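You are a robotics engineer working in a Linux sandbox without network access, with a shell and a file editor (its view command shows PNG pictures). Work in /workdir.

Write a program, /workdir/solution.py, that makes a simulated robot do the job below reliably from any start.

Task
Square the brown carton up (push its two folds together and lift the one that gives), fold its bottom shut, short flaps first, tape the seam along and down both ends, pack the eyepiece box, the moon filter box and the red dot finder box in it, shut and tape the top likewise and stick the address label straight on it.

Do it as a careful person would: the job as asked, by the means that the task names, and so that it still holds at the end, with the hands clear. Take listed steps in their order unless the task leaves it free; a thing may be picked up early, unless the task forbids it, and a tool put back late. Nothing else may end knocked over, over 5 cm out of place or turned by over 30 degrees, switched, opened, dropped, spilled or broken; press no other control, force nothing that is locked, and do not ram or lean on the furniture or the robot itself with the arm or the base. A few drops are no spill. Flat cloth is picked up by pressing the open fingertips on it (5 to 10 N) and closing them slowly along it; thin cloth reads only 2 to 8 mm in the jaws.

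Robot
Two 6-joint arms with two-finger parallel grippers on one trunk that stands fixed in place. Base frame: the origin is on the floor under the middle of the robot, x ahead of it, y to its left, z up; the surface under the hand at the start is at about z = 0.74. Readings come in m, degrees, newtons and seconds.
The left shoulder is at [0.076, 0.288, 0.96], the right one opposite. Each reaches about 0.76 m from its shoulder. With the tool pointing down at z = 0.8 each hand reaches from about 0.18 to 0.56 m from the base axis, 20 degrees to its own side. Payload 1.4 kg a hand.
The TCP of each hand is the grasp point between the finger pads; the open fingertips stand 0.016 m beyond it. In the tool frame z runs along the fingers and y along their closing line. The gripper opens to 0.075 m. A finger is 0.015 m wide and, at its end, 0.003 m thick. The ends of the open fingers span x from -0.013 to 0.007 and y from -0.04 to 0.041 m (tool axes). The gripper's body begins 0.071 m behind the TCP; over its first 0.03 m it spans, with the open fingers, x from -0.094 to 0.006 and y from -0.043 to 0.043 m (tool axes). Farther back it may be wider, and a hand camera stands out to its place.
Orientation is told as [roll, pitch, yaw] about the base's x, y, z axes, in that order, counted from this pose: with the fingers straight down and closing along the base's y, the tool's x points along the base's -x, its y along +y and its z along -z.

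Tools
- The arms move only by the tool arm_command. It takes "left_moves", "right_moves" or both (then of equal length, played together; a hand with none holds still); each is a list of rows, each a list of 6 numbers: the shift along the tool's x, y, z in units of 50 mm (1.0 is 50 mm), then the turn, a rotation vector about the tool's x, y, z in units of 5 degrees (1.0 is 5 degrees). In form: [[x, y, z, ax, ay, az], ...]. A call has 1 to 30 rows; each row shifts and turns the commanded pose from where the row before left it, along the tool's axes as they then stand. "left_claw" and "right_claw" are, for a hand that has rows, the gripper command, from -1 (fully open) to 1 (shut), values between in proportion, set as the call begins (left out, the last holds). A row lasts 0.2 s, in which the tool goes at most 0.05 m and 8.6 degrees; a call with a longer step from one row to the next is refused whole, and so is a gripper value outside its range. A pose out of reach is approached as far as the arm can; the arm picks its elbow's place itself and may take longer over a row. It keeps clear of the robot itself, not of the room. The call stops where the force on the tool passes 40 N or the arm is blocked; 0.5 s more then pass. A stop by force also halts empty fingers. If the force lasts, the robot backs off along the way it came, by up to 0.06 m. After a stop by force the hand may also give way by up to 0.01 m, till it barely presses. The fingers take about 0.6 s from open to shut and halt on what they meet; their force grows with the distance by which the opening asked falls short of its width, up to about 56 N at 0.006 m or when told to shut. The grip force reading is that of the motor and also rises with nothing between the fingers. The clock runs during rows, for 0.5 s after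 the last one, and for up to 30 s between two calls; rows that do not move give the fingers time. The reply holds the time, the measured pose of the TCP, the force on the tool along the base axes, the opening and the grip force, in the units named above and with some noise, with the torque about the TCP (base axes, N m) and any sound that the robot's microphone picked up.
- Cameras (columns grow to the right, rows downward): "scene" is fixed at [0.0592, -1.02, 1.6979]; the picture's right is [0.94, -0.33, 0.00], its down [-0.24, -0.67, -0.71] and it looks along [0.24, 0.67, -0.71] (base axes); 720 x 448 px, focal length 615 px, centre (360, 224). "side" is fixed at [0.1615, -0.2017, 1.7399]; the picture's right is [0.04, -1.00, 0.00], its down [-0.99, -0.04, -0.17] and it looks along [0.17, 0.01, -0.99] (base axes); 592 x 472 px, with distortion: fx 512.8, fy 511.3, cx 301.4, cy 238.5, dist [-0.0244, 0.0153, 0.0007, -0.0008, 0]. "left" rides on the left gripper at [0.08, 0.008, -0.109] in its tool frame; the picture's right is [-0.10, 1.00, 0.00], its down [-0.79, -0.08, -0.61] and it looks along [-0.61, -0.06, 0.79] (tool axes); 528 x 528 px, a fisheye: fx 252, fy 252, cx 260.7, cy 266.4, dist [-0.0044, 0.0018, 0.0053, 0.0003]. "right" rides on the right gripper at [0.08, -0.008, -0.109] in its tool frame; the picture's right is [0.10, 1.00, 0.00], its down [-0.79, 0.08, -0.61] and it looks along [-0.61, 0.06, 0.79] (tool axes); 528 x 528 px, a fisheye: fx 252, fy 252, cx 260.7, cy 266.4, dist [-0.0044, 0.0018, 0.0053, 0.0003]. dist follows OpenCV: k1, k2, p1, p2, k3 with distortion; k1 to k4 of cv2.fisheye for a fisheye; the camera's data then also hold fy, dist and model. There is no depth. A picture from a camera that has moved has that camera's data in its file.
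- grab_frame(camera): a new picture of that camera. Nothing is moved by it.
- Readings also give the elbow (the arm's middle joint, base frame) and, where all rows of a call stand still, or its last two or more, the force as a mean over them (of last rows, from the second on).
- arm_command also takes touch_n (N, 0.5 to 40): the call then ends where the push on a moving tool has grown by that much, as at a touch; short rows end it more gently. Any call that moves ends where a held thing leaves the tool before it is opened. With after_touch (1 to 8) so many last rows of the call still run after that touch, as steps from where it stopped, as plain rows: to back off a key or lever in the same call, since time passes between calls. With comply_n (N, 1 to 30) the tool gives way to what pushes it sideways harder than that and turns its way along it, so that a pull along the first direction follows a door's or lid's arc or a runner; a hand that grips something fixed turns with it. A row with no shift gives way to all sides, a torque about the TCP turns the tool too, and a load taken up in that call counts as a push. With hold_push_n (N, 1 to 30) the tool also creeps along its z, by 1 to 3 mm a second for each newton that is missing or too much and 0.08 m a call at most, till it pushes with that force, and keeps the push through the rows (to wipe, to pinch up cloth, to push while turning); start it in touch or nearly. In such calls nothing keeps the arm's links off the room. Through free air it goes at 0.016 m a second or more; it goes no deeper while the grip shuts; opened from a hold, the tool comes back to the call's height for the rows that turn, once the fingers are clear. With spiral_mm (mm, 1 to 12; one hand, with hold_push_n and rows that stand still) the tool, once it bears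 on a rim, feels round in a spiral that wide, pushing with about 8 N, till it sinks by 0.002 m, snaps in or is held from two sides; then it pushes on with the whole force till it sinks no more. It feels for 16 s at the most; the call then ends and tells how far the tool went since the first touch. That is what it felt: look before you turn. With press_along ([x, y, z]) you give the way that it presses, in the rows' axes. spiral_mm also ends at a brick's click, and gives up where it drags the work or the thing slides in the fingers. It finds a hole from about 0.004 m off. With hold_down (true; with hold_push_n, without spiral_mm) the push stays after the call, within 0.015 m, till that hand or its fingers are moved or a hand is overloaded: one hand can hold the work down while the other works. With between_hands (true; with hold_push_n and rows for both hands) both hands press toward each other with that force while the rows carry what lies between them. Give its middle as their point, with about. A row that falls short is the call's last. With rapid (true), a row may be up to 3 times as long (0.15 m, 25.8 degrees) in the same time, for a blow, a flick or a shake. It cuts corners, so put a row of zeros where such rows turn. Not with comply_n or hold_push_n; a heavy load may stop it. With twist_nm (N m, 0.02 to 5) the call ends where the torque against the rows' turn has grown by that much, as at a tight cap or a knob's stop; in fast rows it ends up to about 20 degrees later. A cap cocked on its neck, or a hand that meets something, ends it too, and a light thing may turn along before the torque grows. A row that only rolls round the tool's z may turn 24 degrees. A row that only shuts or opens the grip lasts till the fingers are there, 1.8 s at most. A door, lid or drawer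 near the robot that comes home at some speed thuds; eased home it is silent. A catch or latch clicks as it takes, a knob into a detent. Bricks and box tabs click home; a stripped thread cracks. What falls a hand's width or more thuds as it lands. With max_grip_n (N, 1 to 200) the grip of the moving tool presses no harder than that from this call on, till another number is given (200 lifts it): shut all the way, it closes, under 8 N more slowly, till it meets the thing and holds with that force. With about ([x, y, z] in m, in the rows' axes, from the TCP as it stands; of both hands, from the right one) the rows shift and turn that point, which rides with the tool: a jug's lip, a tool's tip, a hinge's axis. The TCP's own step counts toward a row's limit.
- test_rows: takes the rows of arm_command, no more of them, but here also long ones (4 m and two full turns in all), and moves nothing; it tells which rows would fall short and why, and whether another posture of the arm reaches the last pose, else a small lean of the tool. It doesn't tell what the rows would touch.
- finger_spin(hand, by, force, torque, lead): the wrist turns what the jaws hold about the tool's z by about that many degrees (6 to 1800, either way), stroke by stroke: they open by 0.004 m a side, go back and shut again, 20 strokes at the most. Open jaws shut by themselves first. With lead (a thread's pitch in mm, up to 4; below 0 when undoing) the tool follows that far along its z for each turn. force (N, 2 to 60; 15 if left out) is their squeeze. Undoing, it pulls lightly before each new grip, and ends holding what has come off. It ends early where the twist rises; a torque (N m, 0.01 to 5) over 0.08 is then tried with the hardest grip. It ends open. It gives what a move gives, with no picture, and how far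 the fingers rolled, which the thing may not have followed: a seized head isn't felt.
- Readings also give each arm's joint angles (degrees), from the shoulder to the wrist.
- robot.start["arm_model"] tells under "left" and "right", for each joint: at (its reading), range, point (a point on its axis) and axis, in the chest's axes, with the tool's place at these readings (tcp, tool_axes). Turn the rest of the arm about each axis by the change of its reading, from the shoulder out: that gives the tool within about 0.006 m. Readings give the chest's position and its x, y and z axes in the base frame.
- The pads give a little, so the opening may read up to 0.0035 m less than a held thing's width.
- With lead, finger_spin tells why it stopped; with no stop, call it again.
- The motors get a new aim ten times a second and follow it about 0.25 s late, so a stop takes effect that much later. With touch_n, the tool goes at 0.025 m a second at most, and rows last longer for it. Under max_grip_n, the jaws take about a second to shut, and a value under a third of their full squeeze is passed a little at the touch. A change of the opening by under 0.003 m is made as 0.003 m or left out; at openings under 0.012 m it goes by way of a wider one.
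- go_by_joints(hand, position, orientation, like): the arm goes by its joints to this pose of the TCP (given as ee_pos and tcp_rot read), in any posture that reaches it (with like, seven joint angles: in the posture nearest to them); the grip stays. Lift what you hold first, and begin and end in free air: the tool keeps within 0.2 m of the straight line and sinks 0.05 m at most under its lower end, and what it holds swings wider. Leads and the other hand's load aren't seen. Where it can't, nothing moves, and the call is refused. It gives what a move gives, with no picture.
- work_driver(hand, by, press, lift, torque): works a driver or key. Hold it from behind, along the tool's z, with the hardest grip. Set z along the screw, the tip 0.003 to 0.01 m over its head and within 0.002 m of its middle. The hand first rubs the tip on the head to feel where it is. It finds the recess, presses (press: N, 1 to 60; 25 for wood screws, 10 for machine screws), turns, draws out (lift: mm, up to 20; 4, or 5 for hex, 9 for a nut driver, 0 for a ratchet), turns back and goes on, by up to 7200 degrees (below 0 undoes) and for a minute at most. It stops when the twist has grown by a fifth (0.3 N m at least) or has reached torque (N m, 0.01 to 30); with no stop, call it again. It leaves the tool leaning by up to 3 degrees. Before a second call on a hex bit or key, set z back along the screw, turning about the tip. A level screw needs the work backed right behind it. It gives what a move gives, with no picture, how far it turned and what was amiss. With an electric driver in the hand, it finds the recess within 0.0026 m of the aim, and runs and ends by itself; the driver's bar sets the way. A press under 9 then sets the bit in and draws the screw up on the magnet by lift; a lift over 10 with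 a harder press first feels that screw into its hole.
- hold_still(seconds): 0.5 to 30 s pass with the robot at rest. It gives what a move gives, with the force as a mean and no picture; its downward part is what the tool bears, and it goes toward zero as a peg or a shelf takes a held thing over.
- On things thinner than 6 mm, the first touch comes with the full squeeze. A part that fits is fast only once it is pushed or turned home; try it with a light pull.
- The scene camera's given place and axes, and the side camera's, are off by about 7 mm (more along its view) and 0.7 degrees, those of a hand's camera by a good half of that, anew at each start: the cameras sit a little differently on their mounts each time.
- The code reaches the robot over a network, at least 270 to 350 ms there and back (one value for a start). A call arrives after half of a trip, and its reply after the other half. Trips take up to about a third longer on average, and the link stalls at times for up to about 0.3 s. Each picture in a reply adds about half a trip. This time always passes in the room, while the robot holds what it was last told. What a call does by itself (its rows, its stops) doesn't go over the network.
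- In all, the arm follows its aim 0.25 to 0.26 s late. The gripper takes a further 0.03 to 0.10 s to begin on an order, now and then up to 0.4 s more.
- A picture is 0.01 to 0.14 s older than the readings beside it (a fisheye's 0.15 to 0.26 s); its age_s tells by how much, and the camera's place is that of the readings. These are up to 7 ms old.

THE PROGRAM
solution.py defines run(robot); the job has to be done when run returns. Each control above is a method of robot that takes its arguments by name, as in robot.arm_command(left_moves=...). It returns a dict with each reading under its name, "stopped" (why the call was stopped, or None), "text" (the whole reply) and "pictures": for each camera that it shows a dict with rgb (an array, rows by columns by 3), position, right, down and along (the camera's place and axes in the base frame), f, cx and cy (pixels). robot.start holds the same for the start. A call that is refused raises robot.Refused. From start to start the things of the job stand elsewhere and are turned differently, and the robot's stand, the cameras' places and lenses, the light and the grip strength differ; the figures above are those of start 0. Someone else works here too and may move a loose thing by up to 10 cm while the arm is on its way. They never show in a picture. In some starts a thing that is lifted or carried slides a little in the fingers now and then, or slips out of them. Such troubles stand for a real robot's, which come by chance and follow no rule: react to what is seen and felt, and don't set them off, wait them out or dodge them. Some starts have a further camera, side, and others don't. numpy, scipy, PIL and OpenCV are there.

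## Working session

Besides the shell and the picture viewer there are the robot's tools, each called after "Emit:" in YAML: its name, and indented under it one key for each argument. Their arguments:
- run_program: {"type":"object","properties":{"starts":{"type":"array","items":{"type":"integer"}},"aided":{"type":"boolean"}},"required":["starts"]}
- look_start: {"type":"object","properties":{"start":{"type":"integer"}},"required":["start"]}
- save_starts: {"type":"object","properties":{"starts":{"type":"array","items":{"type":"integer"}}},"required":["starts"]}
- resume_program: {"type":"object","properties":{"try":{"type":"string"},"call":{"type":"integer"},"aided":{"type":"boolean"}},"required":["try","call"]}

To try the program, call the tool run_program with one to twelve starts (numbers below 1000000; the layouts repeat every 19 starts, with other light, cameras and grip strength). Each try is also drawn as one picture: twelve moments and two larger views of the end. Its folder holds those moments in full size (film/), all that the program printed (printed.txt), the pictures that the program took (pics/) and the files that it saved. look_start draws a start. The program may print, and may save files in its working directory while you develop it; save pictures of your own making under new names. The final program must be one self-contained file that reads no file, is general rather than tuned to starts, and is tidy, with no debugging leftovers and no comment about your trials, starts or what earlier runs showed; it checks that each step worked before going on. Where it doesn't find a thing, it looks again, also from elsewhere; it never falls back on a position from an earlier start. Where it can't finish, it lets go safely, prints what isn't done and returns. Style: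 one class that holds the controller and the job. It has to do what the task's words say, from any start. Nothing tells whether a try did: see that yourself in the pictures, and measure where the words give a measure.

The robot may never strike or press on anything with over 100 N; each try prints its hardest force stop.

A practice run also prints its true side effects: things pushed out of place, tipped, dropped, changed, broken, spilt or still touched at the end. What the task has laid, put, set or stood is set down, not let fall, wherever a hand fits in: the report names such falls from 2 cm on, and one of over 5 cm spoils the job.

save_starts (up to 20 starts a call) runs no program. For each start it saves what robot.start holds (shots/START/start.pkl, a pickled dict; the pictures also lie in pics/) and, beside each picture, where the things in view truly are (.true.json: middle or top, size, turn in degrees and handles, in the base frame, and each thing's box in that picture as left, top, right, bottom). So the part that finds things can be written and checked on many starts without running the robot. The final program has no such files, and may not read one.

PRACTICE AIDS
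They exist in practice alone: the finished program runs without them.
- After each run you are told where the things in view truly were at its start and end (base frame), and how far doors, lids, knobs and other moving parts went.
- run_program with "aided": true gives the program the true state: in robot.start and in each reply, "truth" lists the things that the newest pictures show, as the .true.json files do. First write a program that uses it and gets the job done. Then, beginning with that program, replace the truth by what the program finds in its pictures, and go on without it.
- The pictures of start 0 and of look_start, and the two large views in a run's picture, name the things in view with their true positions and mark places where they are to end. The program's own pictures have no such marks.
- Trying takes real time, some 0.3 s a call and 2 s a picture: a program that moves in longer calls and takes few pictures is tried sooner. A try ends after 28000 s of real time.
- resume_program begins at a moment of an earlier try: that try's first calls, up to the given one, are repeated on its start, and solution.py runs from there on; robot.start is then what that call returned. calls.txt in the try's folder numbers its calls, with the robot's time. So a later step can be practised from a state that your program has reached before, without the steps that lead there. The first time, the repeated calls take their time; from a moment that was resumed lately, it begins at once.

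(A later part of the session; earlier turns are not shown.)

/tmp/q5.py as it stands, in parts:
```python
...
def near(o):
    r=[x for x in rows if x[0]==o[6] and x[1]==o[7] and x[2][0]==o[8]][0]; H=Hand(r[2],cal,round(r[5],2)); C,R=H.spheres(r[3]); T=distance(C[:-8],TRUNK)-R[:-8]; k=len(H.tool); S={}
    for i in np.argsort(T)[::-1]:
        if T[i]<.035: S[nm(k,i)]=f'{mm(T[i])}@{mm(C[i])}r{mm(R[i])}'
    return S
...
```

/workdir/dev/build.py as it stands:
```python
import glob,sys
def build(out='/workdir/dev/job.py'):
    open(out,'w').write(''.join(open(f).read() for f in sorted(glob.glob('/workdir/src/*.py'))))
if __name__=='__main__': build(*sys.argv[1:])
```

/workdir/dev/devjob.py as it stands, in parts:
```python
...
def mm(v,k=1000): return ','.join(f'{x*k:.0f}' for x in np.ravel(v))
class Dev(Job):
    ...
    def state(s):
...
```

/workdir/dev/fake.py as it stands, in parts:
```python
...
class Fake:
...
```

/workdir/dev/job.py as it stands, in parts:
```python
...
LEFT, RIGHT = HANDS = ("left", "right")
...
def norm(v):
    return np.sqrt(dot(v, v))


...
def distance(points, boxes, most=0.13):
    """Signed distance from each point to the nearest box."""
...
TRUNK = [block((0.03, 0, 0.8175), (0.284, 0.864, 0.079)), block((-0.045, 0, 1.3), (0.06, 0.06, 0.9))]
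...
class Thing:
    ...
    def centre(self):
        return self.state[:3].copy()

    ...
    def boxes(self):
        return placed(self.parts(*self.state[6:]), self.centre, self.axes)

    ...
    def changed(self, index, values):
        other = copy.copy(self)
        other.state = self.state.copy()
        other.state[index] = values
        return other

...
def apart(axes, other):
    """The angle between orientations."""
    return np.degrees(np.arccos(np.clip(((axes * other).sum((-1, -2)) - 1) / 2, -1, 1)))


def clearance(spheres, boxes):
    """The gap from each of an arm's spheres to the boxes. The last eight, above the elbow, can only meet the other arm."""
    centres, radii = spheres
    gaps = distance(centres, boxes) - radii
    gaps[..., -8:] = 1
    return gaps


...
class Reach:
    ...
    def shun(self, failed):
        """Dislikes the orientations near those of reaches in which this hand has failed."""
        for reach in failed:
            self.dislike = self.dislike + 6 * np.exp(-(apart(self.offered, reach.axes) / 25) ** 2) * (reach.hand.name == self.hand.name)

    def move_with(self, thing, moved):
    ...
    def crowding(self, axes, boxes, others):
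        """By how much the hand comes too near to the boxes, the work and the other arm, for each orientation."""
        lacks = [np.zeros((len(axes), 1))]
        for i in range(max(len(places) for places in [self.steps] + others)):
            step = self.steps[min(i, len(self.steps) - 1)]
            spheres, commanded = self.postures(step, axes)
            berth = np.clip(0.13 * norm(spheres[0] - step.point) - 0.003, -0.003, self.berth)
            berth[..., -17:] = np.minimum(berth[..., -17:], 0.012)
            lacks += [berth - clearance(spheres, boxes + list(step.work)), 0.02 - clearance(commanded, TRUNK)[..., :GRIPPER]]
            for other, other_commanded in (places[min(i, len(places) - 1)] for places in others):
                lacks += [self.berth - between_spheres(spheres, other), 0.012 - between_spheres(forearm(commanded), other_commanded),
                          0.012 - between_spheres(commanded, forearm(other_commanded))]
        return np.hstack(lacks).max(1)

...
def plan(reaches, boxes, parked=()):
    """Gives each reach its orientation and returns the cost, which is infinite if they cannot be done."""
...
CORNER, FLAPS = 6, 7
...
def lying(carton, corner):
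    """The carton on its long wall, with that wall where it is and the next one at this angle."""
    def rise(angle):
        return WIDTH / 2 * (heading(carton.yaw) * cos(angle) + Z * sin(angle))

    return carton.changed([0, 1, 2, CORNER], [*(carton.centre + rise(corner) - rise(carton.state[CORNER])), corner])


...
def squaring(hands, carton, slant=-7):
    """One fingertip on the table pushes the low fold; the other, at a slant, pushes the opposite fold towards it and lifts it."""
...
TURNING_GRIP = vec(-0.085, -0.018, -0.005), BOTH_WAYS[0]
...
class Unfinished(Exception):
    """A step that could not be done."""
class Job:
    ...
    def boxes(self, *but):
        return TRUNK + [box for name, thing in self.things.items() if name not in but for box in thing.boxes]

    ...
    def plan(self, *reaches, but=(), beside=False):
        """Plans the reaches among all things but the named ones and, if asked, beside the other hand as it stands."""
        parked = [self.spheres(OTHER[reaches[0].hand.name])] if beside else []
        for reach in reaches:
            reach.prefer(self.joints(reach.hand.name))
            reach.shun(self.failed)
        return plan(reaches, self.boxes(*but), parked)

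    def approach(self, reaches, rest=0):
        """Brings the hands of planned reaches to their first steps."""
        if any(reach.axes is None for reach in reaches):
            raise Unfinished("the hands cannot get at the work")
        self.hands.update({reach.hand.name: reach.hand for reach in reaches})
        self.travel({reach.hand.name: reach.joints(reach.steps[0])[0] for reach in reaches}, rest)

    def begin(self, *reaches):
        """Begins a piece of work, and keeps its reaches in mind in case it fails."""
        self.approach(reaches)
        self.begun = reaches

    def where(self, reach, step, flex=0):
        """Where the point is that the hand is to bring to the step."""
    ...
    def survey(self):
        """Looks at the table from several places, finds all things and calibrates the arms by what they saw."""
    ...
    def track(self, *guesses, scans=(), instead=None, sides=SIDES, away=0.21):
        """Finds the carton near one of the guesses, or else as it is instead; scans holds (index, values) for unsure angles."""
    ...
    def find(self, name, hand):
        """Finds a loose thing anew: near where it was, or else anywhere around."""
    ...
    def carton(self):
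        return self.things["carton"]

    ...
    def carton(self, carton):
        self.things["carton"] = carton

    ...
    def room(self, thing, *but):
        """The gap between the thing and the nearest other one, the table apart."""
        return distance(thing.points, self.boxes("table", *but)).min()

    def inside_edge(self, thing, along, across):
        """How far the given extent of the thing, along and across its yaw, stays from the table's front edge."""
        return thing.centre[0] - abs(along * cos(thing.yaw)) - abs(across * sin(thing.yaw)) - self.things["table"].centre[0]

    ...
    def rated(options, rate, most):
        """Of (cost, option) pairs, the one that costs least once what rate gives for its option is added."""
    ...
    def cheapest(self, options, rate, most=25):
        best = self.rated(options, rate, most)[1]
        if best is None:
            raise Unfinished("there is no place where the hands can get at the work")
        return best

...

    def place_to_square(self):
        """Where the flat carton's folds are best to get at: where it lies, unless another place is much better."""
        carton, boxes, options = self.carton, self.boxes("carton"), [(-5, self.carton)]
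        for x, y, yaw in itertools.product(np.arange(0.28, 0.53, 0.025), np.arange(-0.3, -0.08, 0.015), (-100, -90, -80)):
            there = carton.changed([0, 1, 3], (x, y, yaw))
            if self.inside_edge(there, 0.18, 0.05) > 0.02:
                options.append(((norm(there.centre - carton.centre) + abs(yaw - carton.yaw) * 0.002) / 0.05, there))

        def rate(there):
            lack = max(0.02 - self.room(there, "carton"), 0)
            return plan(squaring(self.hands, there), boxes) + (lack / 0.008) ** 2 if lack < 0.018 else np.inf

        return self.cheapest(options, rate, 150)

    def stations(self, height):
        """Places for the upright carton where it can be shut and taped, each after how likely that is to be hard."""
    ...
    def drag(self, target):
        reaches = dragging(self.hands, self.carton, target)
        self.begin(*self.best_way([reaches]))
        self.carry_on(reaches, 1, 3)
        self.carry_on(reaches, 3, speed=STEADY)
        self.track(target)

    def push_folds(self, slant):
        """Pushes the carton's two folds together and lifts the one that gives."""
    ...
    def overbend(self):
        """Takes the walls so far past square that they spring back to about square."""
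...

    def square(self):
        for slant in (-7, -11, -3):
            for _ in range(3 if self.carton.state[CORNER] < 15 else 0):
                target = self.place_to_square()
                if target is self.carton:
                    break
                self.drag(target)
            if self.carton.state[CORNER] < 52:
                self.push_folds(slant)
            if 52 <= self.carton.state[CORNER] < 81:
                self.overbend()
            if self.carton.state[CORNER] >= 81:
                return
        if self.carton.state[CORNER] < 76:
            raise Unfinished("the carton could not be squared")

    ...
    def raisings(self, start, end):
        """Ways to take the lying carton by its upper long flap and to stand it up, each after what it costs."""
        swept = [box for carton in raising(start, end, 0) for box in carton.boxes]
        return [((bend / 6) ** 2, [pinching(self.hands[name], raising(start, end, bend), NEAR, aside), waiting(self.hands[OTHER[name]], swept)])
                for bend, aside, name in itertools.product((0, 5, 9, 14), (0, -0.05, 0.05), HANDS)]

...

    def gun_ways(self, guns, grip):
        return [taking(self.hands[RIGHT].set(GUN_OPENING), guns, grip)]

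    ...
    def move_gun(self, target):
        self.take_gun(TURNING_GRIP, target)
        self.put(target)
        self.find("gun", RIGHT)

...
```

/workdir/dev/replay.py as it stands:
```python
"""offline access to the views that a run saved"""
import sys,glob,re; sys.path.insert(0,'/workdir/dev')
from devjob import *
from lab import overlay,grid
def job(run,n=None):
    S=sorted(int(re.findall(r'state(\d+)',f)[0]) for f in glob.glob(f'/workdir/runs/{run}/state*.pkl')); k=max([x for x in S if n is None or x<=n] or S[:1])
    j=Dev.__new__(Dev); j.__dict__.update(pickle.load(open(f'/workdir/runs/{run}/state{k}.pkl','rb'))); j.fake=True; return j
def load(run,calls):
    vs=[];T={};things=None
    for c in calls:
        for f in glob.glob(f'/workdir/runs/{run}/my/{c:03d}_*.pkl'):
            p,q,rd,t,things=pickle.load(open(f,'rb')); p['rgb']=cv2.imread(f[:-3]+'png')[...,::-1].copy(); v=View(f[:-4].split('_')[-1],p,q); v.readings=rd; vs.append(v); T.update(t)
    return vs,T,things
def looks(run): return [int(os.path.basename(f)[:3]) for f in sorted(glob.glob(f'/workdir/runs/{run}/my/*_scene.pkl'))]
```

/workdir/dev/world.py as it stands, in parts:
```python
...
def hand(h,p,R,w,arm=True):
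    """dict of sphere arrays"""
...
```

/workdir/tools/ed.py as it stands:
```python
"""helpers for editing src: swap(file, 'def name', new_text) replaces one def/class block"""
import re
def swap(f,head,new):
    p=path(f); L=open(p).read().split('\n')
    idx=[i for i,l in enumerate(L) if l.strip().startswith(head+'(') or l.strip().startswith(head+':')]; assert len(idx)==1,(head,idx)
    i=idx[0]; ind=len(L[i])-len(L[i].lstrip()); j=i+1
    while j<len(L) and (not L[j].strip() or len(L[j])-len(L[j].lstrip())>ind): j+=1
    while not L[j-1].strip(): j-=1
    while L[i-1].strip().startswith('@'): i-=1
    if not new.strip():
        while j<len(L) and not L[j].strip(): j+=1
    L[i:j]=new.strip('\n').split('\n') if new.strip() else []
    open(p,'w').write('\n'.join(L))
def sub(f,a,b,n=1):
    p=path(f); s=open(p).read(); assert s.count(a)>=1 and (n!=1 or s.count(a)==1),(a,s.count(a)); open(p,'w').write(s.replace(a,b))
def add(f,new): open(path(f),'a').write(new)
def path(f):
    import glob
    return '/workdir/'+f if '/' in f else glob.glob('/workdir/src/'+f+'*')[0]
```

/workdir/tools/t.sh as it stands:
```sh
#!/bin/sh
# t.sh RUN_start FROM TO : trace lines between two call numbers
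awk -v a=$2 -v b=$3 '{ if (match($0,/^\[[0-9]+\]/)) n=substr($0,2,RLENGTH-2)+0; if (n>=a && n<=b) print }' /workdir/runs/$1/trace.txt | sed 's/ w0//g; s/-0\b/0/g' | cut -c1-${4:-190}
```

```bash
cd /workdir; tools/t.sh 076_start129 55 63 175; tools/t.sh 076_start129 73 81 175;  echo; tools/t.sh 076_start128 24 33 175; cat > /tmp/b2.py <<'E'
import sys; sys.path.insert(0,'/workdir/dev')
from replay import *
j=job('076_start129',16); boxes=j.boxes('carton')
for k,t in j.things.items(): print(k,mm(t.centre),round(t.yaw),end='; ')
for yaw in (-110,-100,-90,-80,-70):
  print('\nyaw',yaw)
  for y in np.arange(-.28,-.17,.02):
    o=f'{y:.2f}'
    for x in np.arange(.28,.43,.025):
        there=j.carton.changed([0,1,3],(x,y,yaw)); R=squaring(j.hands,there); c=plan(R,boxes); o+=f' {x:.2f}:{min(c,99):3.0f}/{j.room(there,"carton")*1000:3.0f}'
    print(o)
E
python /tmp/b2.py
```

```text
[56] 112 travel |l 313,-36,783 e1,-2,5 F1,-1,1 |r 239,-418,785 e4,1,2 F-1,0,3 
[57] 115 feel |l 311,-32,757 e0,-6,14 F-2,1,5 |r 239,-416,757 e2,-2,2 F1,0,0 
[58] 117 push_f |l 310,-33,757 e-3,13,2 F-2,6,4 |r 246,-390,762 e1,-31,5 F-1,-11,0 C=307,-140,743,-100,1
[59] 121 push_f |l 316,-43,760 e11,96,-77 F2,27,-1 |r 259,-391,766 e-2,-101,-5 F-4,-25,0 C=314,-144,742,-99,0 W=6
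[60] 123 push_f |l 319,-31,759 e1,40,-18 F2,13,5 |r 260,-374,842 e-5,-54,-16 F-4,-14,-8 C=317,-134,765,-99,14 W=14 lB=-10 rB=-10 fB=12 bB=12
[61] 126 push_f |l 320,-29,757 e0,1,7 F-2,1,3 |r 255,-394,756 e4,-1,2 F-1,1,0 C=316,-136,744,-100,1 W=2 lB=-1 rB=0 bB=1 fB=1
[62] 127 push_f |l 322,-8,772 e-1,-3,-6 F1,0,0 |r 252,-414,774 e-1,3,-5 F0,0,0 C=316,-136,742,-100,0 eyepi=280,22,771,82,0 moon =296,83,761,81,0 red d=307,152,769,81,0 goods=2
[63] 131 travel |l 304,-125,957 e1,2,-10 F0,1,-2 |r 296,-262,986 e0,-3,-6 F0,0,0 
  track 66 sc60 at 298,-215,748 y-99 err -5,-5,1 y0.7 W3/2 fl 0,0,0,0 {} guess 11,18,2 y2
  66 drag l0.2/t18a120c151 r0.3/t9a-30c-105
[74] 153 travel |l 312,-43,781 e2,-4,4 F1,0,0 |r 233,-423,784 e4,1,2 F0,2,1 
[75] 155 feel |l 309,-38,757 e0,-7,15 F1,0,4 |r 233,-423,758 e3,-1,2 F1,0,1 
[76] 157 push_f |l 309,-39,757 e-1,14,2 F0,6,3 |r 246,-396,760 e1,-30,2 F-1,-10,1 C=309,-146,743,-101,1 W=4
[77] 161 push_f |l 312,-46,760 e11,98,-77 F3,27,-1 |r 251,-394,767 e14,-106,-16 F-4,-26,1 C=312,-147,743,-100,1 W=6
[78] 163 push_f |l 314,-34,759 e-2,42,-18 F1,12,4 |r 259,-378,843 e-1,-55,-15 F-2,-13,-5 C=316,-137,766,-98,15 W=14 lB=-11 rB=-10 fB=13 bB=11
[79] 166 push_f |l 315,-31,757 e-3,3,8 F0,2,3 |r 247,-398,757 e4,1,2 F1,1,1 C=313,-139,745,-101,2 W=3 lB=-1 rB=0 fB=1 bB=1
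[80] 168 push_f |l 318,-10,774 e0,-2,-5 F0,1,0 |r 244,-419,777 e-2,3,-4 F0,0,0 C=313,-139,742,-101,0 eyepi=279,24,771,85,0
[81] 171 travel |l 299,-131,957 e1,1,-10 F0,-1,-1 |r 293,-267,988 e1,-3,-5 F0,0,0 
  track 84 sc56 at 294,-216,749 y-101 err -5,-3,1 y0.1 W4/3 fl 0,0,0,0 {} guess 13,22,3 y1
  let go at 84

[25] 53 travel |l 333,29,782 e-2,3,1 F-1,1,1 |r 289,-363,781 e4,0,2 F1,0,0 
[26] 55 feel |l 332,31,759 e2,-5,16 F0,2,7 |r 288,-361,756 e3,-1,5 F-1,-1,5 
[27] 58 push_f |l 331,29,760 e-5,15,-1 F0,6,3 |r 291,-333,760 e-8,-29,4 F-2,-9,0 C=329,-81,743,-97,0
[28] 61 push_f |l 333,23,764 e-3,97,-67 F2,25,-1 |r 298,-330,771 e-17,-101,-15 F-4,-26,2 C=333,-82,742,-97,0 W=7
[29] 64 push_f |l 336,27,761 e-4,33,-15 F2,6,0 |r 300,-294,859 e-6,-33,-4 F-1,-9,3 C=333,-84,742,-97,0 W=46
[30] 68 push_f |l 325,-66,763 e3,3,-4 F0,1,0 |r 308,-226,887 e-2,-5,4 F-1,0,1 C=320,-183,746,-98,2 W=120
[31] 70 push_f |l 322,-63,762 e-2,0,-6 F1,-1,-2 |r 281,-375,886 e-2,1,-1 F-1,0,0 C=318,-183,742,-97,0 W=59
[32] 72 push_f |l 320,-41,778 e-3,-1,-6 F-1,1,1 |r 278,-396,906 e-1,2,-5 F0,0,-1 
[33] 75 travel |l 347,-56,982 e0,1,-8 F2,-2,0 |r 244,-229,1047 e2,-1,-3 F0,-1,-1 
  track 36 sc53 at 314,-217,806 y-98 err 1,3,-2 y0.7 W57/59 fl 0,0,0,0 {} guess 6,-6,-6 y0
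  36 overbe l0.4/t54a90c180 r2.3/t0a-180c-110
table 154,446,740 0; wall 154,446,740 0; eyepiece box 274,-9,771 78; moon filter box 290,58,762 78; red dot finder box 306,126,769 -103; board 290,57,744 77; gun 351,-496,769 3; feeder 459,137,815 -78; sign 543,-202,740 1; carton 289,-246,746 -91; 
yaw -110
-0.28 0.28:  8/ -4 0.31:  9/ -8 0.33: 17/-10 0.36: 35/-10 0.38: 99/-10 0.41: 99/-10
-0.26 0.28:  6/  0 0.31:  8/ -7 0.33: 14/ -9 0.36: 21/ -7 0.38: 29/ -7 0.41: 99/ -7
-0.24 0.28:  5/  8 0.31:  6/ -1 0.33:  6/ -5 0.36:  9/ -7 0.38: 15/ -3 0.41: 32/ -1
-0.22 0.28:  5/ -4 0.31:  5/ -4 0.33:  6/ -4 0.36:  6/ -4 0.38:  9/ -4 0.41: 17/ -1
-0.20 0.28:  4/ -4 0.31:  5/ -4 0.33:  5/ -4 0.36:  6/ -4 0.38:  8/ -4 0.41: 13/ -1
-0.18 0.28:  4/ -4 0.31:  4/ -4 0.33:  8/ -4 0.36: 23/ -4 0.38: 13/ -4 0.41: 12/ -3

yaw -100
-0.28 0.28: 12/ -9 0.31: 24/ -8 0.33: 35/ -7 0.36: 99/ -7 0.38: 99/ -7 0.41: 99/ -7
-0.26 0.28: 11/ -7 0.31: 15/ -7 0.33: 27/ -7 0.36: 99/ -7 0.38: 99/ -7 0.41: 99/ -7
-0.24 0.28: 13/  5 0.31:  9/ -0 0.33: 15/  4 0.36: 15/  7 0.38: 99/  3 0.41: 32/ -1
-0.22 0.28: 21/ -2 0.31:  6/ -2 0.33:  6/ -4 0.36:  8/ -4 0.38:  9/ -4 0.41:  9/ -4
-0.20 0.28: 31/ -4 0.31:  5/ -4 0.33:  4/ -4 0.36:  5/ -4 0.38:  7/ -4 0.41: 11/ -4
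-0.18 0.28: 24/ -4 0.31:  5/ -4 0.33: 21/ -4 0.36: 99/ -4 0.38: 99/ -4 0.41: 99/ -4

yaw -90
-0.28 0.28: 99/ -7 0.31: 99/ -7 0.33: 99/ -7 0.36: 99/ -9 0.38: 99/-10 0.41: 99/-10
-0.26 0.28: 99/ -4 0.31: 99/ -4 0.33: 99/ -4 0.36: 99/ -6 0.38: 99/ -6 0.41: 99/ -6
-0.24 0.28: 99/ 13 0.31: 99/ 13 0.33: 24/ 13 0.36: 34/ 12 0.38: 99/ 12 0.41: 28/ 10
-0.22 0.28: 99/ -2 0.31: 99/ -2 0.33: 10/ -2 0.36:  9/ -2 0.38: 10/ -3 0.41: 10/ -3
-0.20 0.28: 99/ -2 0.31: 99/ -4 0.33:  8/ -4 0.36:  9/ -4 0.38: 19/ -4 0.41: 20/ -4
-0.18 0.28: 99/ -4 0.31: 99/ -4 0.33: 21/ -4 0.36: 23/ -4 0.38: 99/ -4 0.41: 99/ -4

yaw -80
-0.28 0.28: 99/ -3 0.31: 99/ -7 0.33: 99/ -7 0.36: 99/ -7 0.38: 99/ -7 0.41: 40/ -7
-0.26 0.28: 99/ 10 0.31: 99/  3 0.33: 99/ -2 0.36: 99/ -3 0.38: 99/ -4 0.41: 23/ -6
-0.24 0.28: 99/  7 0.31: 99/ 10 0.33: 99/ 12 0.36: 47/ 14 0.38: 22/  9 0.41: 18/ -0
-0.22 0.28: 99/ -4 0.31: 99/ -2 0.33: 99/ -2 0.36: 29/ -0 0.38: 16/  4 0.41: 16/ -0
-0.20 0.28: 99/ -4 0.31: 99/ -3 0.33: 99/ -2 0.36: 24/ -2 0.38: 19/ -3 0.41: 30/ -4
-0.18 0.28: 99/ -4 0.31: 99/ -4 0.33: 99/ -4 0.36: 21/ -4 0.38: 99/ -4 0.41: 99/ -4

yaw -70
-0.28 0.28: 99/ -3 0.31: 99/ -7 0.33: 99/ -7 0.36: 99/ -9 0.38: 99/-10 0.41: 37/-10
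-0.26 0.28: 99/  7 0.31: 99/  8 0.33: 99/ -0 0.36: 99/ -7 0.38: 99/ -7 0.41: 37/ -7
-0.24 0.28: 99/ -4 0.31: 99/ -2 0.33: 99/  5 0.36: 99/  9 0.38: 99/ -1 0.41: 33/ -3
-0.22 0.28: 99/ -4 0.31: 99/ -4 0.33: 99/ -4 0.36: 99/ -0 0.38: 99/ -1 0.41: 29/ -0
-0.20 0.28: 99/ -4 0.31: 99/ -4 0.33: 99/ -4 0.36: 99/ -2 0.38: 99/ -2 0.41: 26/ -1
-0.18 0.28: 99/ -4 0.31: 99/ -4 0.33: 99/ -4 0.36: 99/ -2 0.38: 99/ -2 0.41: 28/ -4
```

```bash
cd /workdir; cat > /tmp/b2.py <<'E'
import sys; sys.path.insert(0,'/workdir/dev')
from replay import *
j=job('076_start129',16)
if sys.argv[1]=='1': del j.things['gun']
boxes=j.boxes('carton')
for yaw in (-110,-100,-90):
  print('yaw',yaw)
  for y in np.arange(-.32,-.21,.015):
    o=f'{y:.3f}'
    for x in np.arange(.31,.43,.02):
        there=j.carton.changed([0,1,3],(x,y,yaw)); R=squaring(j.hands,there); c=plan(R,boxes); o+=f' {x:.2f}:{min(R[0].cost,99):2.0f}+{min(R[1].cost,99):2.0f}/{j.room(there,"carton")*1000:3.0f},{j.room(lying(there,25),"carton")*1000:3.0f}'
    print(o)
E
python /tmp/b2.py 0 > /tmp/o1 & python /tmp/b2.py 1 > /tmp/o2; wait; cat /tmp/o1 /tmp/o2
```

```text
yaw -110
-0.320 0.31:99+99/-10,-23 0.33:10+27/-10,-11 0.35:13+28/ -7, -8 0.37:99+99/ -8, -0 0.39:99+99/-10, -0 0.41:99+99/-10,  0
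-0.305 0.31: 7+14/ -9,-30 0.33: 8+16/-10,-11 0.35:11+29/ -9, -8 0.37:14+30/-10, -0 0.39:99+99/-10, -0 0.41:99+99/-10,  0
-0.290 0.31: 7+ 3/-10,-31 0.33: 8+14/-10,-11 0.35: 9+24/-10, -3 0.37:12+27/-10, -0 0.39:99+99/-10,  0 0.41:99+99/ -9, -0
-0.275 0.31: 6+ 3/ -8,-31 0.33: 7+ 8/-10,-11 0.35: 8+16/-10,  2 0.37:10+19/ -9, -0 0.39:99+99/ -8,  0 0.41:99+99/ -7, -0
-0.260 0.31: 5+ 3/ -7,-31 0.33: 6+ 8/ -9,-11 0.35: 7+ 9/ -8,  4 0.37: 8+17/ -7, -0 0.39:11+27/ -7,  0 0.41:99+99/ -7, -0
-0.245 0.31: 5+ 2/ -6,-31 0.33: 5+ 2/ -6,-11 0.35: 6+ 3/ -6, -3 0.37: 7+11/ -6, -3 0.39:10+11/ -1,  1 0.41:15+29/  0, -1
-0.230 0.31: 4+ 1/ -4,-31 0.33: 5+ 1/ -4,-11 0.35: 6+ 2/ -4, -4 0.37: 7+ 3/ -4, -4 0.39: 9+ 6/ -3, -3 0.41:14+ 8/  0, -1
-0.215 0.31: 4+ 1/ -4,-31 0.33: 4+ 1/ -4,-11 0.35: 5+ 1/ -4, -5 0.37: 6+ 2/ -4, -4 0.39: 8+ 2/ -3, -3 0.41:13+ 3/  0, -1
yaw -100
-0.320 0.31:99+99/ -7, -8 0.33:99+99/ -7, -6 0.35:99+99/-10,  6 0.37:99+99/-10,  7 0.39:99+99/-10,  0 0.41:99+99/-10, -0
-0.305 0.31: 8+18/-10, -8 0.33: 8+18/ -9,  2 0.35:99+99/-10,  7 0.37:99+99/ -9,  7 0.39:99+99/-10,  0 0.41:99+99/-10, -0
-0.290 0.31: 7+18/-10,-12 0.33: 7+23/-10,  4 0.35:99+99/-10,  7 0.37:99+99/-10,  7 0.39:99+99/ -9,  0 0.41:99+99/-10, -0
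-0.275 0.31: 6+17/-10,-12 0.33: 7+28/ -7,  4 0.35:99+99/ -7,  7 0.37:99+99/ -7,  8 0.39:99+99/ -8, -0 0.41:99+99/ -7, -0
-0.260 0.31: 6+12/ -7,-12 0.33: 6+22/ -7,  8 0.35:99+99/ -7, 10 0.37:99+99/ -7, 10 0.39:99+99/ -3, -0 0.41:99+99/ -7, -0
-0.245 0.31: 5+ 7/ -5,-12 0.33: 5+14/ -1,  8 0.35: 6+13/  1, 11 0.37: 6+26/  3,  8 0.39:99+99/ -0, -0 0.41:99+99/ -1, -1
-0.230 0.31: 5+ 1/  2,-12 0.33: 5+ 3/ -2, -2 0.35: 5+ 8/ -1, -2 0.37: 5+ 9/ -4, -4 0.39: 6+10/ -4, -4 0.41: 6+ 8/ -1, -1
-0.215 0.31: 4+ 1/ -4,-12 0.33: 4+ 1/ -4, -4 0.35: 4+ 1/ -4, -4 0.37: 5+ 2/ -4, -4 0.39: 5+ 2/ -4, -5 0.41: 6+ 3/ -4, -3
yaw -90
-0.320 0.31:99+99/-10,  4 0.33:99+99/-10,  7 0.35:99+99/-10,  7 0.37:99+99/-10,  8 0.39:99+99/ -7,  8 0.41:99+99/ -9,  6
-0.305 0.31:99+99/ -8,  4 0.33:99+99/-10,  7 0.35:99+99/-10,  7 0.37:99+99/-10,  8 0.39:99+99/-10,  8 0.41:99+99/-10,  6
-0.290 0.31:99+99/ -7,  7 0.33:99+99/-10,  7 0.35:99+99/ -8,  7 0.37:99+99/-10,  8 0.39:99+99/-10,  8 0.41:99+99/ -7,  6
-0.275 0.31:99+99/ -7, 10 0.33:99+99/ -7, 10 0.35:99+99/ -7, 10 0.37:99+99/ -7, 10 0.39:99+99/ -7, 11 0.41:99+99/ -7,  5
-0.260 0.31:23+27/ -3, 12 0.33:99+99/ -4, 13 0.35:99+99/ -7, 12 0.37:99+99/ -7, 12 0.39:99+99/ -7, 13 0.41:99+99/ -3,  5
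-0.245 0.31:26+21/ 11, 12 0.33: 8+25/  9, 16 0.35:99+99/  8, 18 0.37:99+99/  8, 16 0.39:99+99/  8, 19 0.41: 7+27/  5,  5
-0.230 0.31:99+99/  2,  1 0.33: 8+ 9/  3,  2 0.35: 7+10/  4,  3 0.37: 7+ 9/  6,  5 0.39: 7+ 9/  5,  5 0.41: 7+ 5/  5,  4
-0.215 0.31:99+99/ -2, -2 0.33: 7+ 2/ -2, -2 0.35: 6+ 3/ -2, -2 0.37: 6+ 3/ -4, -4 0.39: 6+ 3/ -4, -4 0.41: 6+ 4/ -4, -4
yaw -110
-0.320 0.31: 9+ 3/ 26,-23 0.33:10+ 3/ 26,-11 0.35:13+ 2/ 18,  9 0.37:17+ 3/ -0, -0 0.39:20+ 3/ -0, -0 0.41:99+99/ -1,  0
-0.305 0.31: 7+ 3/ 26,-30 0.33: 8+ 2/ 26,-11 0.35:11+ 2/ 18,  9 0.37:14+ 2/ -0, -0 0.39:18+ 2/ -0, -0 0.41:99+99/ -1,  0
-0.290 0.31: 7+ 2/ 26,-31 0.33: 8+ 2/ 26,-11 0.35: 9+ 2/ 18,  9 0.37:12+ 2/ -0, -0 0.39:15+ 2/  0,  0 0.41:19+ 3/ -0, -0
-0.275 0.31: 6+ 2/ 26,-31 0.33: 7+ 1/ 26,-11 0.35: 8+ 1/ 18,  9 0.37:10+ 2/ -0, -0 0.39:13+ 2/  0,  0 0.41:17+ 2/ -0, -0
-0.260 0.31: 5+ 2/ 21,-31 0.33: 6+ 1/ 17,-11 0.35: 7+ 1/ 12,  9 0.37: 8+ 1/ -0, -0 0.39:11+ 2/  0,  0 0.41:16+ 2/ -0, -0
-0.245 0.31: 5+ 2/  6,-31 0.33: 5+ 1/  2,-11 0.35: 6+ 1/ -3, -3 0.37: 7+ 1/ -3, -3 0.39:10+ 2/  1,  1 0.41:15+ 2/  0, -1
-0.230 0.31: 4+ 1/ -4,-31 0.33: 5+ 1/ -4,-11 0.35: 6+ 1/ -4, -4 0.37: 7+ 1/ -4, -4 0.39: 9+ 2/ -3, -3 0.41:14+ 2/  0, -1
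-0.215 0.31: 4+ 1/ -4,-31 0.33: 4+ 1/ -4,-11 0.35: 5+ 1/ -4, -5 0.37: 6+ 1/ -4, -4 0.39: 8+ 2/ -3, -3 0.41:13+ 3/  0, -1
yaw -100
-0.320 0.31: 8+ 5/ 26, -8 0.33: 8+ 5/ 28, 12 0.35: 8+ 5/ 40, 31 0.37:10+ 5/ 20, 20 0.39:12+ 5/  0,  0 0.41:15+ 5/ -0, -0
-0.305 0.31: 8+ 4/ 26, -8 0.33: 8+ 4/ 28,  8 0.35: 8+ 4/ 38, 28 0.37: 8+ 4/ 20, 20 0.39:10+ 4/  0,  0 0.41:12+ 5/ -0, -0
-0.290 0.31: 7+ 3/ 26,-12 0.33: 7+ 3/ 26,  8 0.35: 7+ 3/ 36, 28 0.37: 7+ 3/ 19, 19 0.39: 8+ 4/  0,  0 0.41:11+ 4/ -0, -0
-0.275 0.31: 6+ 3/ 26,-12 0.33: 7+ 3/ 26,  8 0.35: 7+ 3/ 36, 28 0.37: 7+ 3/ 19, 19 0.39: 8+ 3/ -0, -0 0.41: 9+ 4/ -1, -0
-0.260 0.31: 6+ 2/ 26,-12 0.33: 6+ 2/ 26,  8 0.35: 6+ 2/ 28, 26 0.37: 6+ 2/ 19, 19 0.39: 7+ 3/ -0, -0 0.41: 8+ 3/ -1, -0
-0.245 0.31: 5+ 2/ 17,-12 0.33: 5+ 2/ 13,  8 0.35: 6+ 2/ 13, 11 0.37: 6+ 2/ 10,  8 0.39: 6+ 3/ -0, -0 0.41: 7+ 3/ -1, -1
-0.230 0.31: 5+ 1/  2,-12 0.33: 5+ 1/ -2, -2 0.35: 5+ 1/ -1, -2 0.37: 5+ 2/ -4, -4 0.39: 6+ 2/ -4, -4 0.41: 6+ 3/ -1, -1
-0.215 0.31: 4+ 1/ -4,-12 0.33: 4+ 1/ -4, -4 0.35: 4+ 1/ -4, -4 0.37: 5+ 2/ -4, -4 0.39: 5+ 2/ -4, -5 0.41: 6+ 3/ -4, -3
yaw -90
-0.320 0.31:12+ 8/ 28, 12 0.33:12+ 7/ 41, 32 0.35:11+ 7/ 58, 52 0.37:11+ 7/ 46, 46 0.39:10+ 8/ 26, 26 0.41:10+ 8/  6,  6
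-0.305 0.31:13+ 7/ 28, 12 0.33:11+ 6/ 41, 32 0.35:10+ 7/ 58, 52 0.37:10+ 7/ 46, 46 0.39:10+ 7/ 26, 26 0.41: 9+ 7/  6,  6
-0.290 0.31:15+ 6/ 28, 12 0.33:10+ 6/ 41, 32 0.35:10+ 6/ 58, 52 0.37: 9+ 6/ 46, 46 0.39: 9+ 6/ 26, 26 0.41: 9+ 7/  6,  6
-0.275 0.31:19+ 5/ 28, 12 0.33:10+ 5/ 41, 32 0.35: 9+ 5/ 47, 46 0.37: 9+ 5/ 45, 45 0.39: 9+ 6/ 25, 25 0.41: 9+ 6/  5,  5
-0.260 0.31:23+ 4/ 28, 12 0.33: 9+ 4/ 32, 31 0.35: 8+ 4/ 33, 32 0.37: 8+ 5/ 32, 30 0.39: 8+ 5/ 25, 25 0.41: 8+ 6/  5,  5
-0.245 0.31:26+ 3/ 17, 12 0.33: 8+ 3/ 18, 16 0.35: 8+ 4/ 19, 18 0.37: 8+ 4/ 17, 16 0.39: 7+ 4/ 20, 19 0.41: 7+ 5/  5,  5
-0.230 0.31:99+99/  2,  1 0.33: 8+ 3/  3,  2 0.35: 7+ 3/  4,  3 0.37: 7+ 3/  6,  5 0.39: 7+ 4/  5,  5 0.41: 7+ 5/  5,  4
-0.215 0.31:99+99/ -2, -2 0.33: 7+ 2/ -2, -2 0.35: 6+ 3/ -2, -2 0.37: 6+ 3/ -4, -4 0.39: 6+ 3/ -4, -4 0.41: 6+ 4/ -4, -4
```

```bash
cd /workdir; python - <<'E'
import sys; sys.path.insert(0,'tools')
from ed import *
sub('d','0.02 - clearance(commanded, TRUNK)','0.024 - clearance(commanded, TRUNK)')
sub('g','[((bend / 6) ** 2, [pinching','[((bend / 7) ** 2, [pinching')
swap('g','def place_to_square','''
    def place_to_square(self):
        """Where the flat carton's folds are best to get at, after its cost: where it lies, unless another place is much better."""
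        carton, boxes, options = self.carton, self.boxes("carton"), [(-5, self.carton)]
        for x, y, yaw in itertools.product(np.arange(0.33, 0.53, 0.02), np.arange(-0.3, -0.08, 0.015), (-100, -90, -80)):
            there = carton.changed([0, 1, 3], (x, y, yaw))
            if self.inside_edge(there, 0.18, 0.05) > 0.02:
                options.append(((norm(there.centre - carton.centre) + abs(yaw - carton.yaw) * 0.002) / 0.05, there))

        def rate(there):
            lack = max(0.02 - min(self.room(lying(there, corner), "carton") for corner in (2, 25)), 0)
            return plan(squaring(self.hands, there), boxes) + (lack / 0.008) ** 2 if lack < 0.018 else np.inf

        return self.rated(options, rate, 250)
''')
E
python dev/build.py; cat > /tmp/b3.py <<'E'
import sys; sys.path.insert(0,'/workdir/dev')
from fake import *; from devjob import *
for n in map(int,sys.argv[1].split(',')):
    j=Dev(Fake(n)); j.survey(); o=f'{n} at {mm(j.carton.centre[:2])} y{j.carton.yaw:.0f}'
    for k in range(2):
        t0=time.process_time(); c,t=j.place_to_square()
        if t: R=squaring(j.hands,t); plan(R,j.boxes('carton')); o+=f' | {c:.1f} -> {mm(t.centre[:2])} y{t.yaw:.0f} l{R[0].cost:.0f} r{R[1].cost:.0f} room {j.room(t,"carton")*1000:.0f} cpu {time.process_time()-t0:.1f}'
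        else: o+=' | none'
        j.things.pop('gun',0)
    print(o,flush=True)
E
python /tmp/b3.py 0,1,2,3,4,5,6,7,8,9 > /tmp/o1 & python /tmp/b3.py 10,11,12,13,14,15,16,17,18 > /tmp/o2; wait; cat /tmp/o1 /tmp/o2
```

```text
0 at 357,-268 y-67 | 12.5 -> 350,-240 y-100 l5 r2 room 6 cpu 5.2 | 9.9 -> 350,-255 y-100 l6 r2 room 21 cpu 12.1
1 at 426,-282 y-77 | 23.1 -> 390,-255 y-90 l16 r5 room 39 cpu 5.7 | 18.4 -> 390,-300 y-90 l10 r7 room 93 cpu 8.5
2 at 366,-119 y-88 | 5.4 -> 350,-150 y-100 l3 r2 room 26 cpu 18.1 | 5.4 -> 350,-150 y-100 l3 r2 room 36 cpu 23.0
3 at 390,-145 y-90 | 6.1 -> 390,-120 y-90 l2 r3 room 31 cpu 7.1 | 0.9 -> 390,-145 y-90 l3 r3 room 56 cpu 0.7
4 at 440,-195 y-90 | 6.7 -> 370,-120 y-90 l2 r2 room 72 cpu 12.4 | 6.1 -> 440,-195 y-90 l6 r5 room 81 cpu 23.4
5 at 429,-223 y-72 | 9.0 -> 390,-195 y-100 l5 r2 room 52 cpu 17.3 | 9.0 -> 390,-195 y-100 l5 r2 room 70 cpu 22.1
6 at 390,-245 y-90 | 10.6 -> 370,-225 y-100 l5 r2 room 8 cpu 7.5 | 8.1 -> 370,-225 y-100 l5 r2 room 52 cpu 15.5
7 at 516,-171 y-75 | 12.3 -> 450,-165 y-90 l5 r5 room 85 cpu 9.0 | 12.3 -> 450,-165 y-90 l5 r5 room 85 cpu 9.4
8 at 440,-245 y-90 | 7.8 -> 370,-195 y-100 l4 r2 room 51 cpu 13.4 | 7.8 -> 370,-195 y-100 l4 r2 room 52 cpu 20.4
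9 at 398,-224 y-79 | 7.3 -> 370,-195 y-100 l4 r2 room 26 cpu 14.4 | 7.3 -> 370,-195 y-100 l4 r2 room 52 cpu 24.0
10 at 492,-219 y-97 | 9.5 -> 390,-210 y-100 l5 r2 room 21 cpu 8.1 | 9.5 -> 390,-210 y-100 l5 r2 room 21 cpu 15.9
11 at 521,-152 y-94 | 8.9 -> 390,-150 y-90 l3 r3 room 59 cpu 16.0 | 8.9 -> 390,-150 y-90 l3 r3 room 84 cpu 26.9
12 at 387,-180 y-74 | 8.2 -> 350,-165 y-90 l4 r2 room 11 cpu 11.8 | 6.4 -> 370,-165 y-100 l3 r2 room 52 cpu 26.2
13 at 440,-245 y-90 | 7.8 -> 370,-195 y-100 l4 r2 room 48 cpu 13.4 | 7.8 -> 370,-195 y-100 l4 r2 room 52 cpu 21.9
14 at 340,-195 y-90 | 6.2 -> 330,-165 y-90 l4 r2 room 34 cpu 7.3 | 2.3 -> 340,-195 y-90 l5 r2 room 49 cpu 10.8
15 at 296,-247 y-90 | 13.8 -> 330,-240 y-100 l5 r4 room 5 cpu 2.6 | 9.8 -> 350,-255 y-100 l6 r2 room 26 cpu 6.9
16 at 433,-185 y-84 | 6.5 -> 370,-120 y-90 l2 r2 room 64 cpu 13.6 | 6.5 -> 370,-120 y-90 l2 r2 room 76 cpu 24.7
17 at 390,-245 y-90 | 7.0 -> 350,-210 y-100 l4 r1 room 26 cpu 11.6 | 7.0 -> 350,-210 y-100 l4 r1 room 29 cpu 19.2
18 at 361,-206 y-64 | 6.3 -> 330,-120 y-90 l2 r1 room 40 cpu 17.2 | 6.3 -> 330,-120 y-90 l2 r1 room 40 cpu 24.3
```

```bash
cd /workdir; python - <<'E'
import sys; sys.path.insert(0,'tools')
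from ed import *
swap('g','def place_to_square','''
    def flat_places(self):
        """Places for the flat carton, each after how far it would have to be drawn."""
        for x, y, yaw in itertools.product(np.arange(0.33, 0.53, 0.02), np.arange(-0.3, -0.08, 0.015), (-100, -90, -80)):
            there = self.carton.changed([0, 1, 3], (x, y, yaw))
            if self.inside_edge(there, 0.18, 0.05) > 0.02:
                yield (norm(there.centre - self.carton.centre) + abs(yaw - self.carton.yaw) * 0.002) / 0.05, there

    def squaring_cost(self, carton):
        lack = max(0.02 - min(self.room(lying(carton, corner), "carton") for corner in (2, 25)), 0)
        return plan(squaring(self.hands, carton), self.boxes("carton")) + (lack / 0.008) ** 2 - 4 if lack < 0.018 else np.inf
''')
swap('g','def square','''
    def make_room(self):
        """Draws the flat carton to where its folds are good to get at, and first moves the gun away if it is too near."""
        cost, target = self.rated(self.flat_places(), self.squaring_cost, 250)
        if cost > 6 and not self.gun_home and distance((target or self.carton).points, self.things["gun"].boxes).min() < 0.07:
            self.find("gun", RIGHT)
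            self.move_gun(self.gun_aside())
            self.track(self.carton)
            target = None
        target = target or self.cheapest(self.flat_places(), self.squaring_cost, 250)
        for _ in range(3):
            if self.squaring_cost(self.carton) < self.squaring_cost(target) + 4:
                return
            self.drag(target)

    def square(self):
        for slant in (-7, -11, -3):
            if self.carton.state[CORNER] < 15:
                self.make_room()
            if self.carton.state[CORNER] < 52:
                self.push_folds(slant)
            if 52 <= self.carton.state[CORNER] < 81:
                self.overbend()
            if self.carton.state[CORNER] >= 81:
                return
        if self.carton.state[CORNER] < 76:
            raise Unfinished("the carton could not be squared")
''')
sub('g','''    def gun_ways(self, guns, grip):''','''    def gun_aside(self):
        """A place for the gun farther from the middle of the table."""
        gun = self.things["gun"]
        places = [gun.changed(slice(4), gun.state[:4] + (x, y, 0, yaw))
                  for x, y, yaw in itertools.product((0, -0.02, 0.02), (-0.09, -0.07, -0.05), (0, 15, -15))]
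        return self.cheapest([(max(0.09 + there.centre[1] - gun.centre[1], 0) / 0.01, there) for there in places
                              if self.inside_edge(there, 0, 0) > 0.1],
                             lambda there: plan(self.gun_ways([gun, there], TURNING_GRIP), self.boxes("gun")))

    def gun_ways(self, guns, grip):''')
sub('f','''        self.approach(reaches)
        self.begun = reaches
''','''        self.begun = reaches
        self.approach(reaches)
''')
sub('d','''        for reach in failed:
            self.dislike = self.dislike + 6 * np.exp(-(apart(self.offered, reach.axes) / 25) ** 2) * (reach.hand.name == self.hand.name)''','''        for reach in failed:
            if reach.hand.name == self.hand.name and reach.axes is not None:
                self.dislike = self.dislike + 6 * np.exp(-(apart(self.offered, reach.axes) / 25) ** 2)''')
E
grep -n "settle(" src/*.py | cut -c1-150; cat dev/fake.py
```

```text
src/f_control.py:168:    def settle(self, steps, speed=GENTLE, within=0.0025):
src/f_control.py:325:        self.settle({reach: reach.steps[0]})
src/g_job.py:135:        self.settle({reach: reach.steps[0] for reach in reaches})
src/g_job.py:192:        self.settle({holder: holder.steps[0]})
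src/g_job.py:193:        self.settle({holder: holder.steps[1]})
src/g_job.py:196:        self.settle({holder: holder.steps[-2]})
src/g_job.py:241:        self.settle({reach: reach.steps[1] for reach in reaches})
src/g_job.py:309:        self.settle({reach: around})
src/g_job.py:330:        self.settle({reach: reach.steps[0]})
src/g_job.py:404:        self.settle({reach: reach.steps[1]}, STEADY)
src/g_job.py:526:        self.settle({reach: lifted(step, 0.02)}, STEADY, 0.004)
src/g_job.py:535:        self.settle({gun: gun.steps[0]})
src/g_job.py:538:        self.settle({gun: gun.steps[1], astride: astride.steps[0]}, STEADY)
src/g_job.py:618:        self.settle({peeler: peeler.steps[1]})
src/g_job.py:653:        self.settle({layer: layer.steps[0]})
"""Kinematic stand-in for the robot."""
import sys,pickle,glob,json; sys.path.insert(0,'/workdir/dev')
from job import *
class Fake:
    class Refused(Exception): pass
    def __init__(s,n):
        s.n=n; s.start=pickle.load(open(f'/workdir/shots/{n%19}/start.pkl','rb')); s.pics=s.start['pictures']; s.r=dict(s.start); s.rows=0; s.calls=0
        s.P={h:(vec(*s.r[h+'_ee_pos']),Rotation.from_euler('xyz',s.r[h+'_tcp_rot'],degrees=True).as_matrix()@TOOL_DOWN) for h in HANDS}
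    def rep(s):
        r=dict(s.r); r['pictures']={}; r['stopped']=None; r['text']=''; r['heard']='rip'
        for h,(p,R) in s.P.items(): r[h+'_ee_pos']=list(p); r[h+'_tcp_rot']=list(Rotation.from_matrix(R@TOOL_DOWN).as_euler('xyz',degrees=True))
        return r
    def arm_command(s,**k):
        for h in HANDS:
            rows=k.get(h+'_moves',[]); assert len(rows)<=30
            for row in rows:
                p,R=s.P[h]; row=np.array(row); m=3 if k.get('rapid') else 1; assert norm(row[:3])<=1.0001*m and norm(row[3:])*5<=8.6*m,row
                s.P[h]=(p+R@row[:3]*.05,R@Rotation.from_rotvec(np.radians(row[3:]*5)).as_matrix())
            if h+'_claw' in k: assert -1<=k[h+'_claw']<=1; s.r[h+'_grip_width']=(1-k[h+'_claw'])*OPEN/2
        s.r['time']+=0.85+0.2*max(len(k.get(h+'_moves',[])) for h in s.P); s.calls+=1
        return s.rep()
    def hold_still(s,seconds): s.r['time']+=seconds; return s.rep()
    def grab_frame(s,camera): s.r['time']+=.5; r=s.rep(); r['pictures']={camera:s.pics[camera]}; return r
```

```bash
cd /workdir; for r in runs/07[2-6]_start*; do awk -v r=${r#runs/} '/track/{t=$5" "$6} / bend /{ split($3,a,"/"); split($4,b,"/"); c=substr(a[1],2)+substr(b[1],2); if (c>6) print r,$1,t,a[1],b[1]}' $r/trace.txt; done | head -50; grep -c "sprang back" runs/07[2-6]_start*/printed.txt | grep -v ":0"
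```

```text
072_start1 100 484,-199,866 y125 l2.3 r6.2
072_start1 119 483,-198,866 y125 l6.2 r0.3
072_start1 142 476,-201,866 y124 l8.3 r0.7
072_start1 165 462,-206,866 y129 l7.0 r1.3
072_start1 189 441,-220,866 y123 l10.3 r2.0
072_start1 212 421,-233,866 y126 l8.7 r1.9
072_start2 77 414,-120,866 y131 r8.6 l0.3
072_start2 124 432,-172,866 y140 l9.0 r11.3
072_start2 630 347,-123,793 y116 l5.2 r2.6
072_start2 650 340,-136,793 y115 l6.7 r4.1
072_start2 661 340,-136,793 y115 l6.4 r3.9
072_start7 115 511,-118,866 y125 l5.9 r0.2
073_start1 152 484,-193,866 y125 l2.2 r3.9
074_start1 98 486,-204,866 y121 l3.0 r3.8
074_start1 117 484,-202,866 y121 l8.0 r0.3
074_start1 139 467,-204,866 y124 l8.1 r0.8
074_start1 161 458,-207,866 y124 l9.6 r1.2
074_start1 190 449,-219,866 y123 l7.8 r1.7
074_start2 83 411,-110,866 y130 r6.3 l0.3
074_start2 397 366,-82,793 y116 l8.0 r0.1
074_start7 114 468,-110,866 y128 l0.4 r9.2
074_start8 77 431,-120,866 y129 r6.7 l0.3
074_start8 95 431,-121,866 y130 l0.6 r6.4
075_start117 111 367,-126,866 y134 l0.1 r16.4
075_start118 78 404,-131,866 y128 r6.3 l0.3
075_start118 653 401,-44,793 y130 l14.6 r0.1
075_start119 75 413,-137,866 y129 r6.2 l0.0
075_start121 95 461,-172,866 y131 l3.6 r2.7
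075_start121 112 453,-157,866 y130 l3.9 r2.7
075_start124 114 406,-149,866 y135 l0.1 r7.8
075_start124 450 425,-152,793 y128 l0.1 r8.6
076_start127 125 442,-192,866 y138 r11.9 l0.2
076_start127 144 456,-207,866 y139 r15.1 l0.4
076_start127 163 483,-237,866 y142 r18.6 l0.6
076_start127 184 487,-224,866 y148 l16.5 r14.3
076_start127 204 483,-225,866 y148 l18.5 r19.9
076_start127 225 486,-227,866 y148 l16.6 r10.1
076_start127 249 484,-224,866 y146 l17.0 r21.3
runs/072_start0/printed.txt:2
runs/072_start1/printed.txt:5
runs/072_start2/printed.txt:4
runs/072_start7/printed.txt:1
runs/074_start1/printed.txt:3
runs/075_start118/printed.txt:1
runs/075_start124/printed.txt:1
runs/076_start127/printed.txt:4
```

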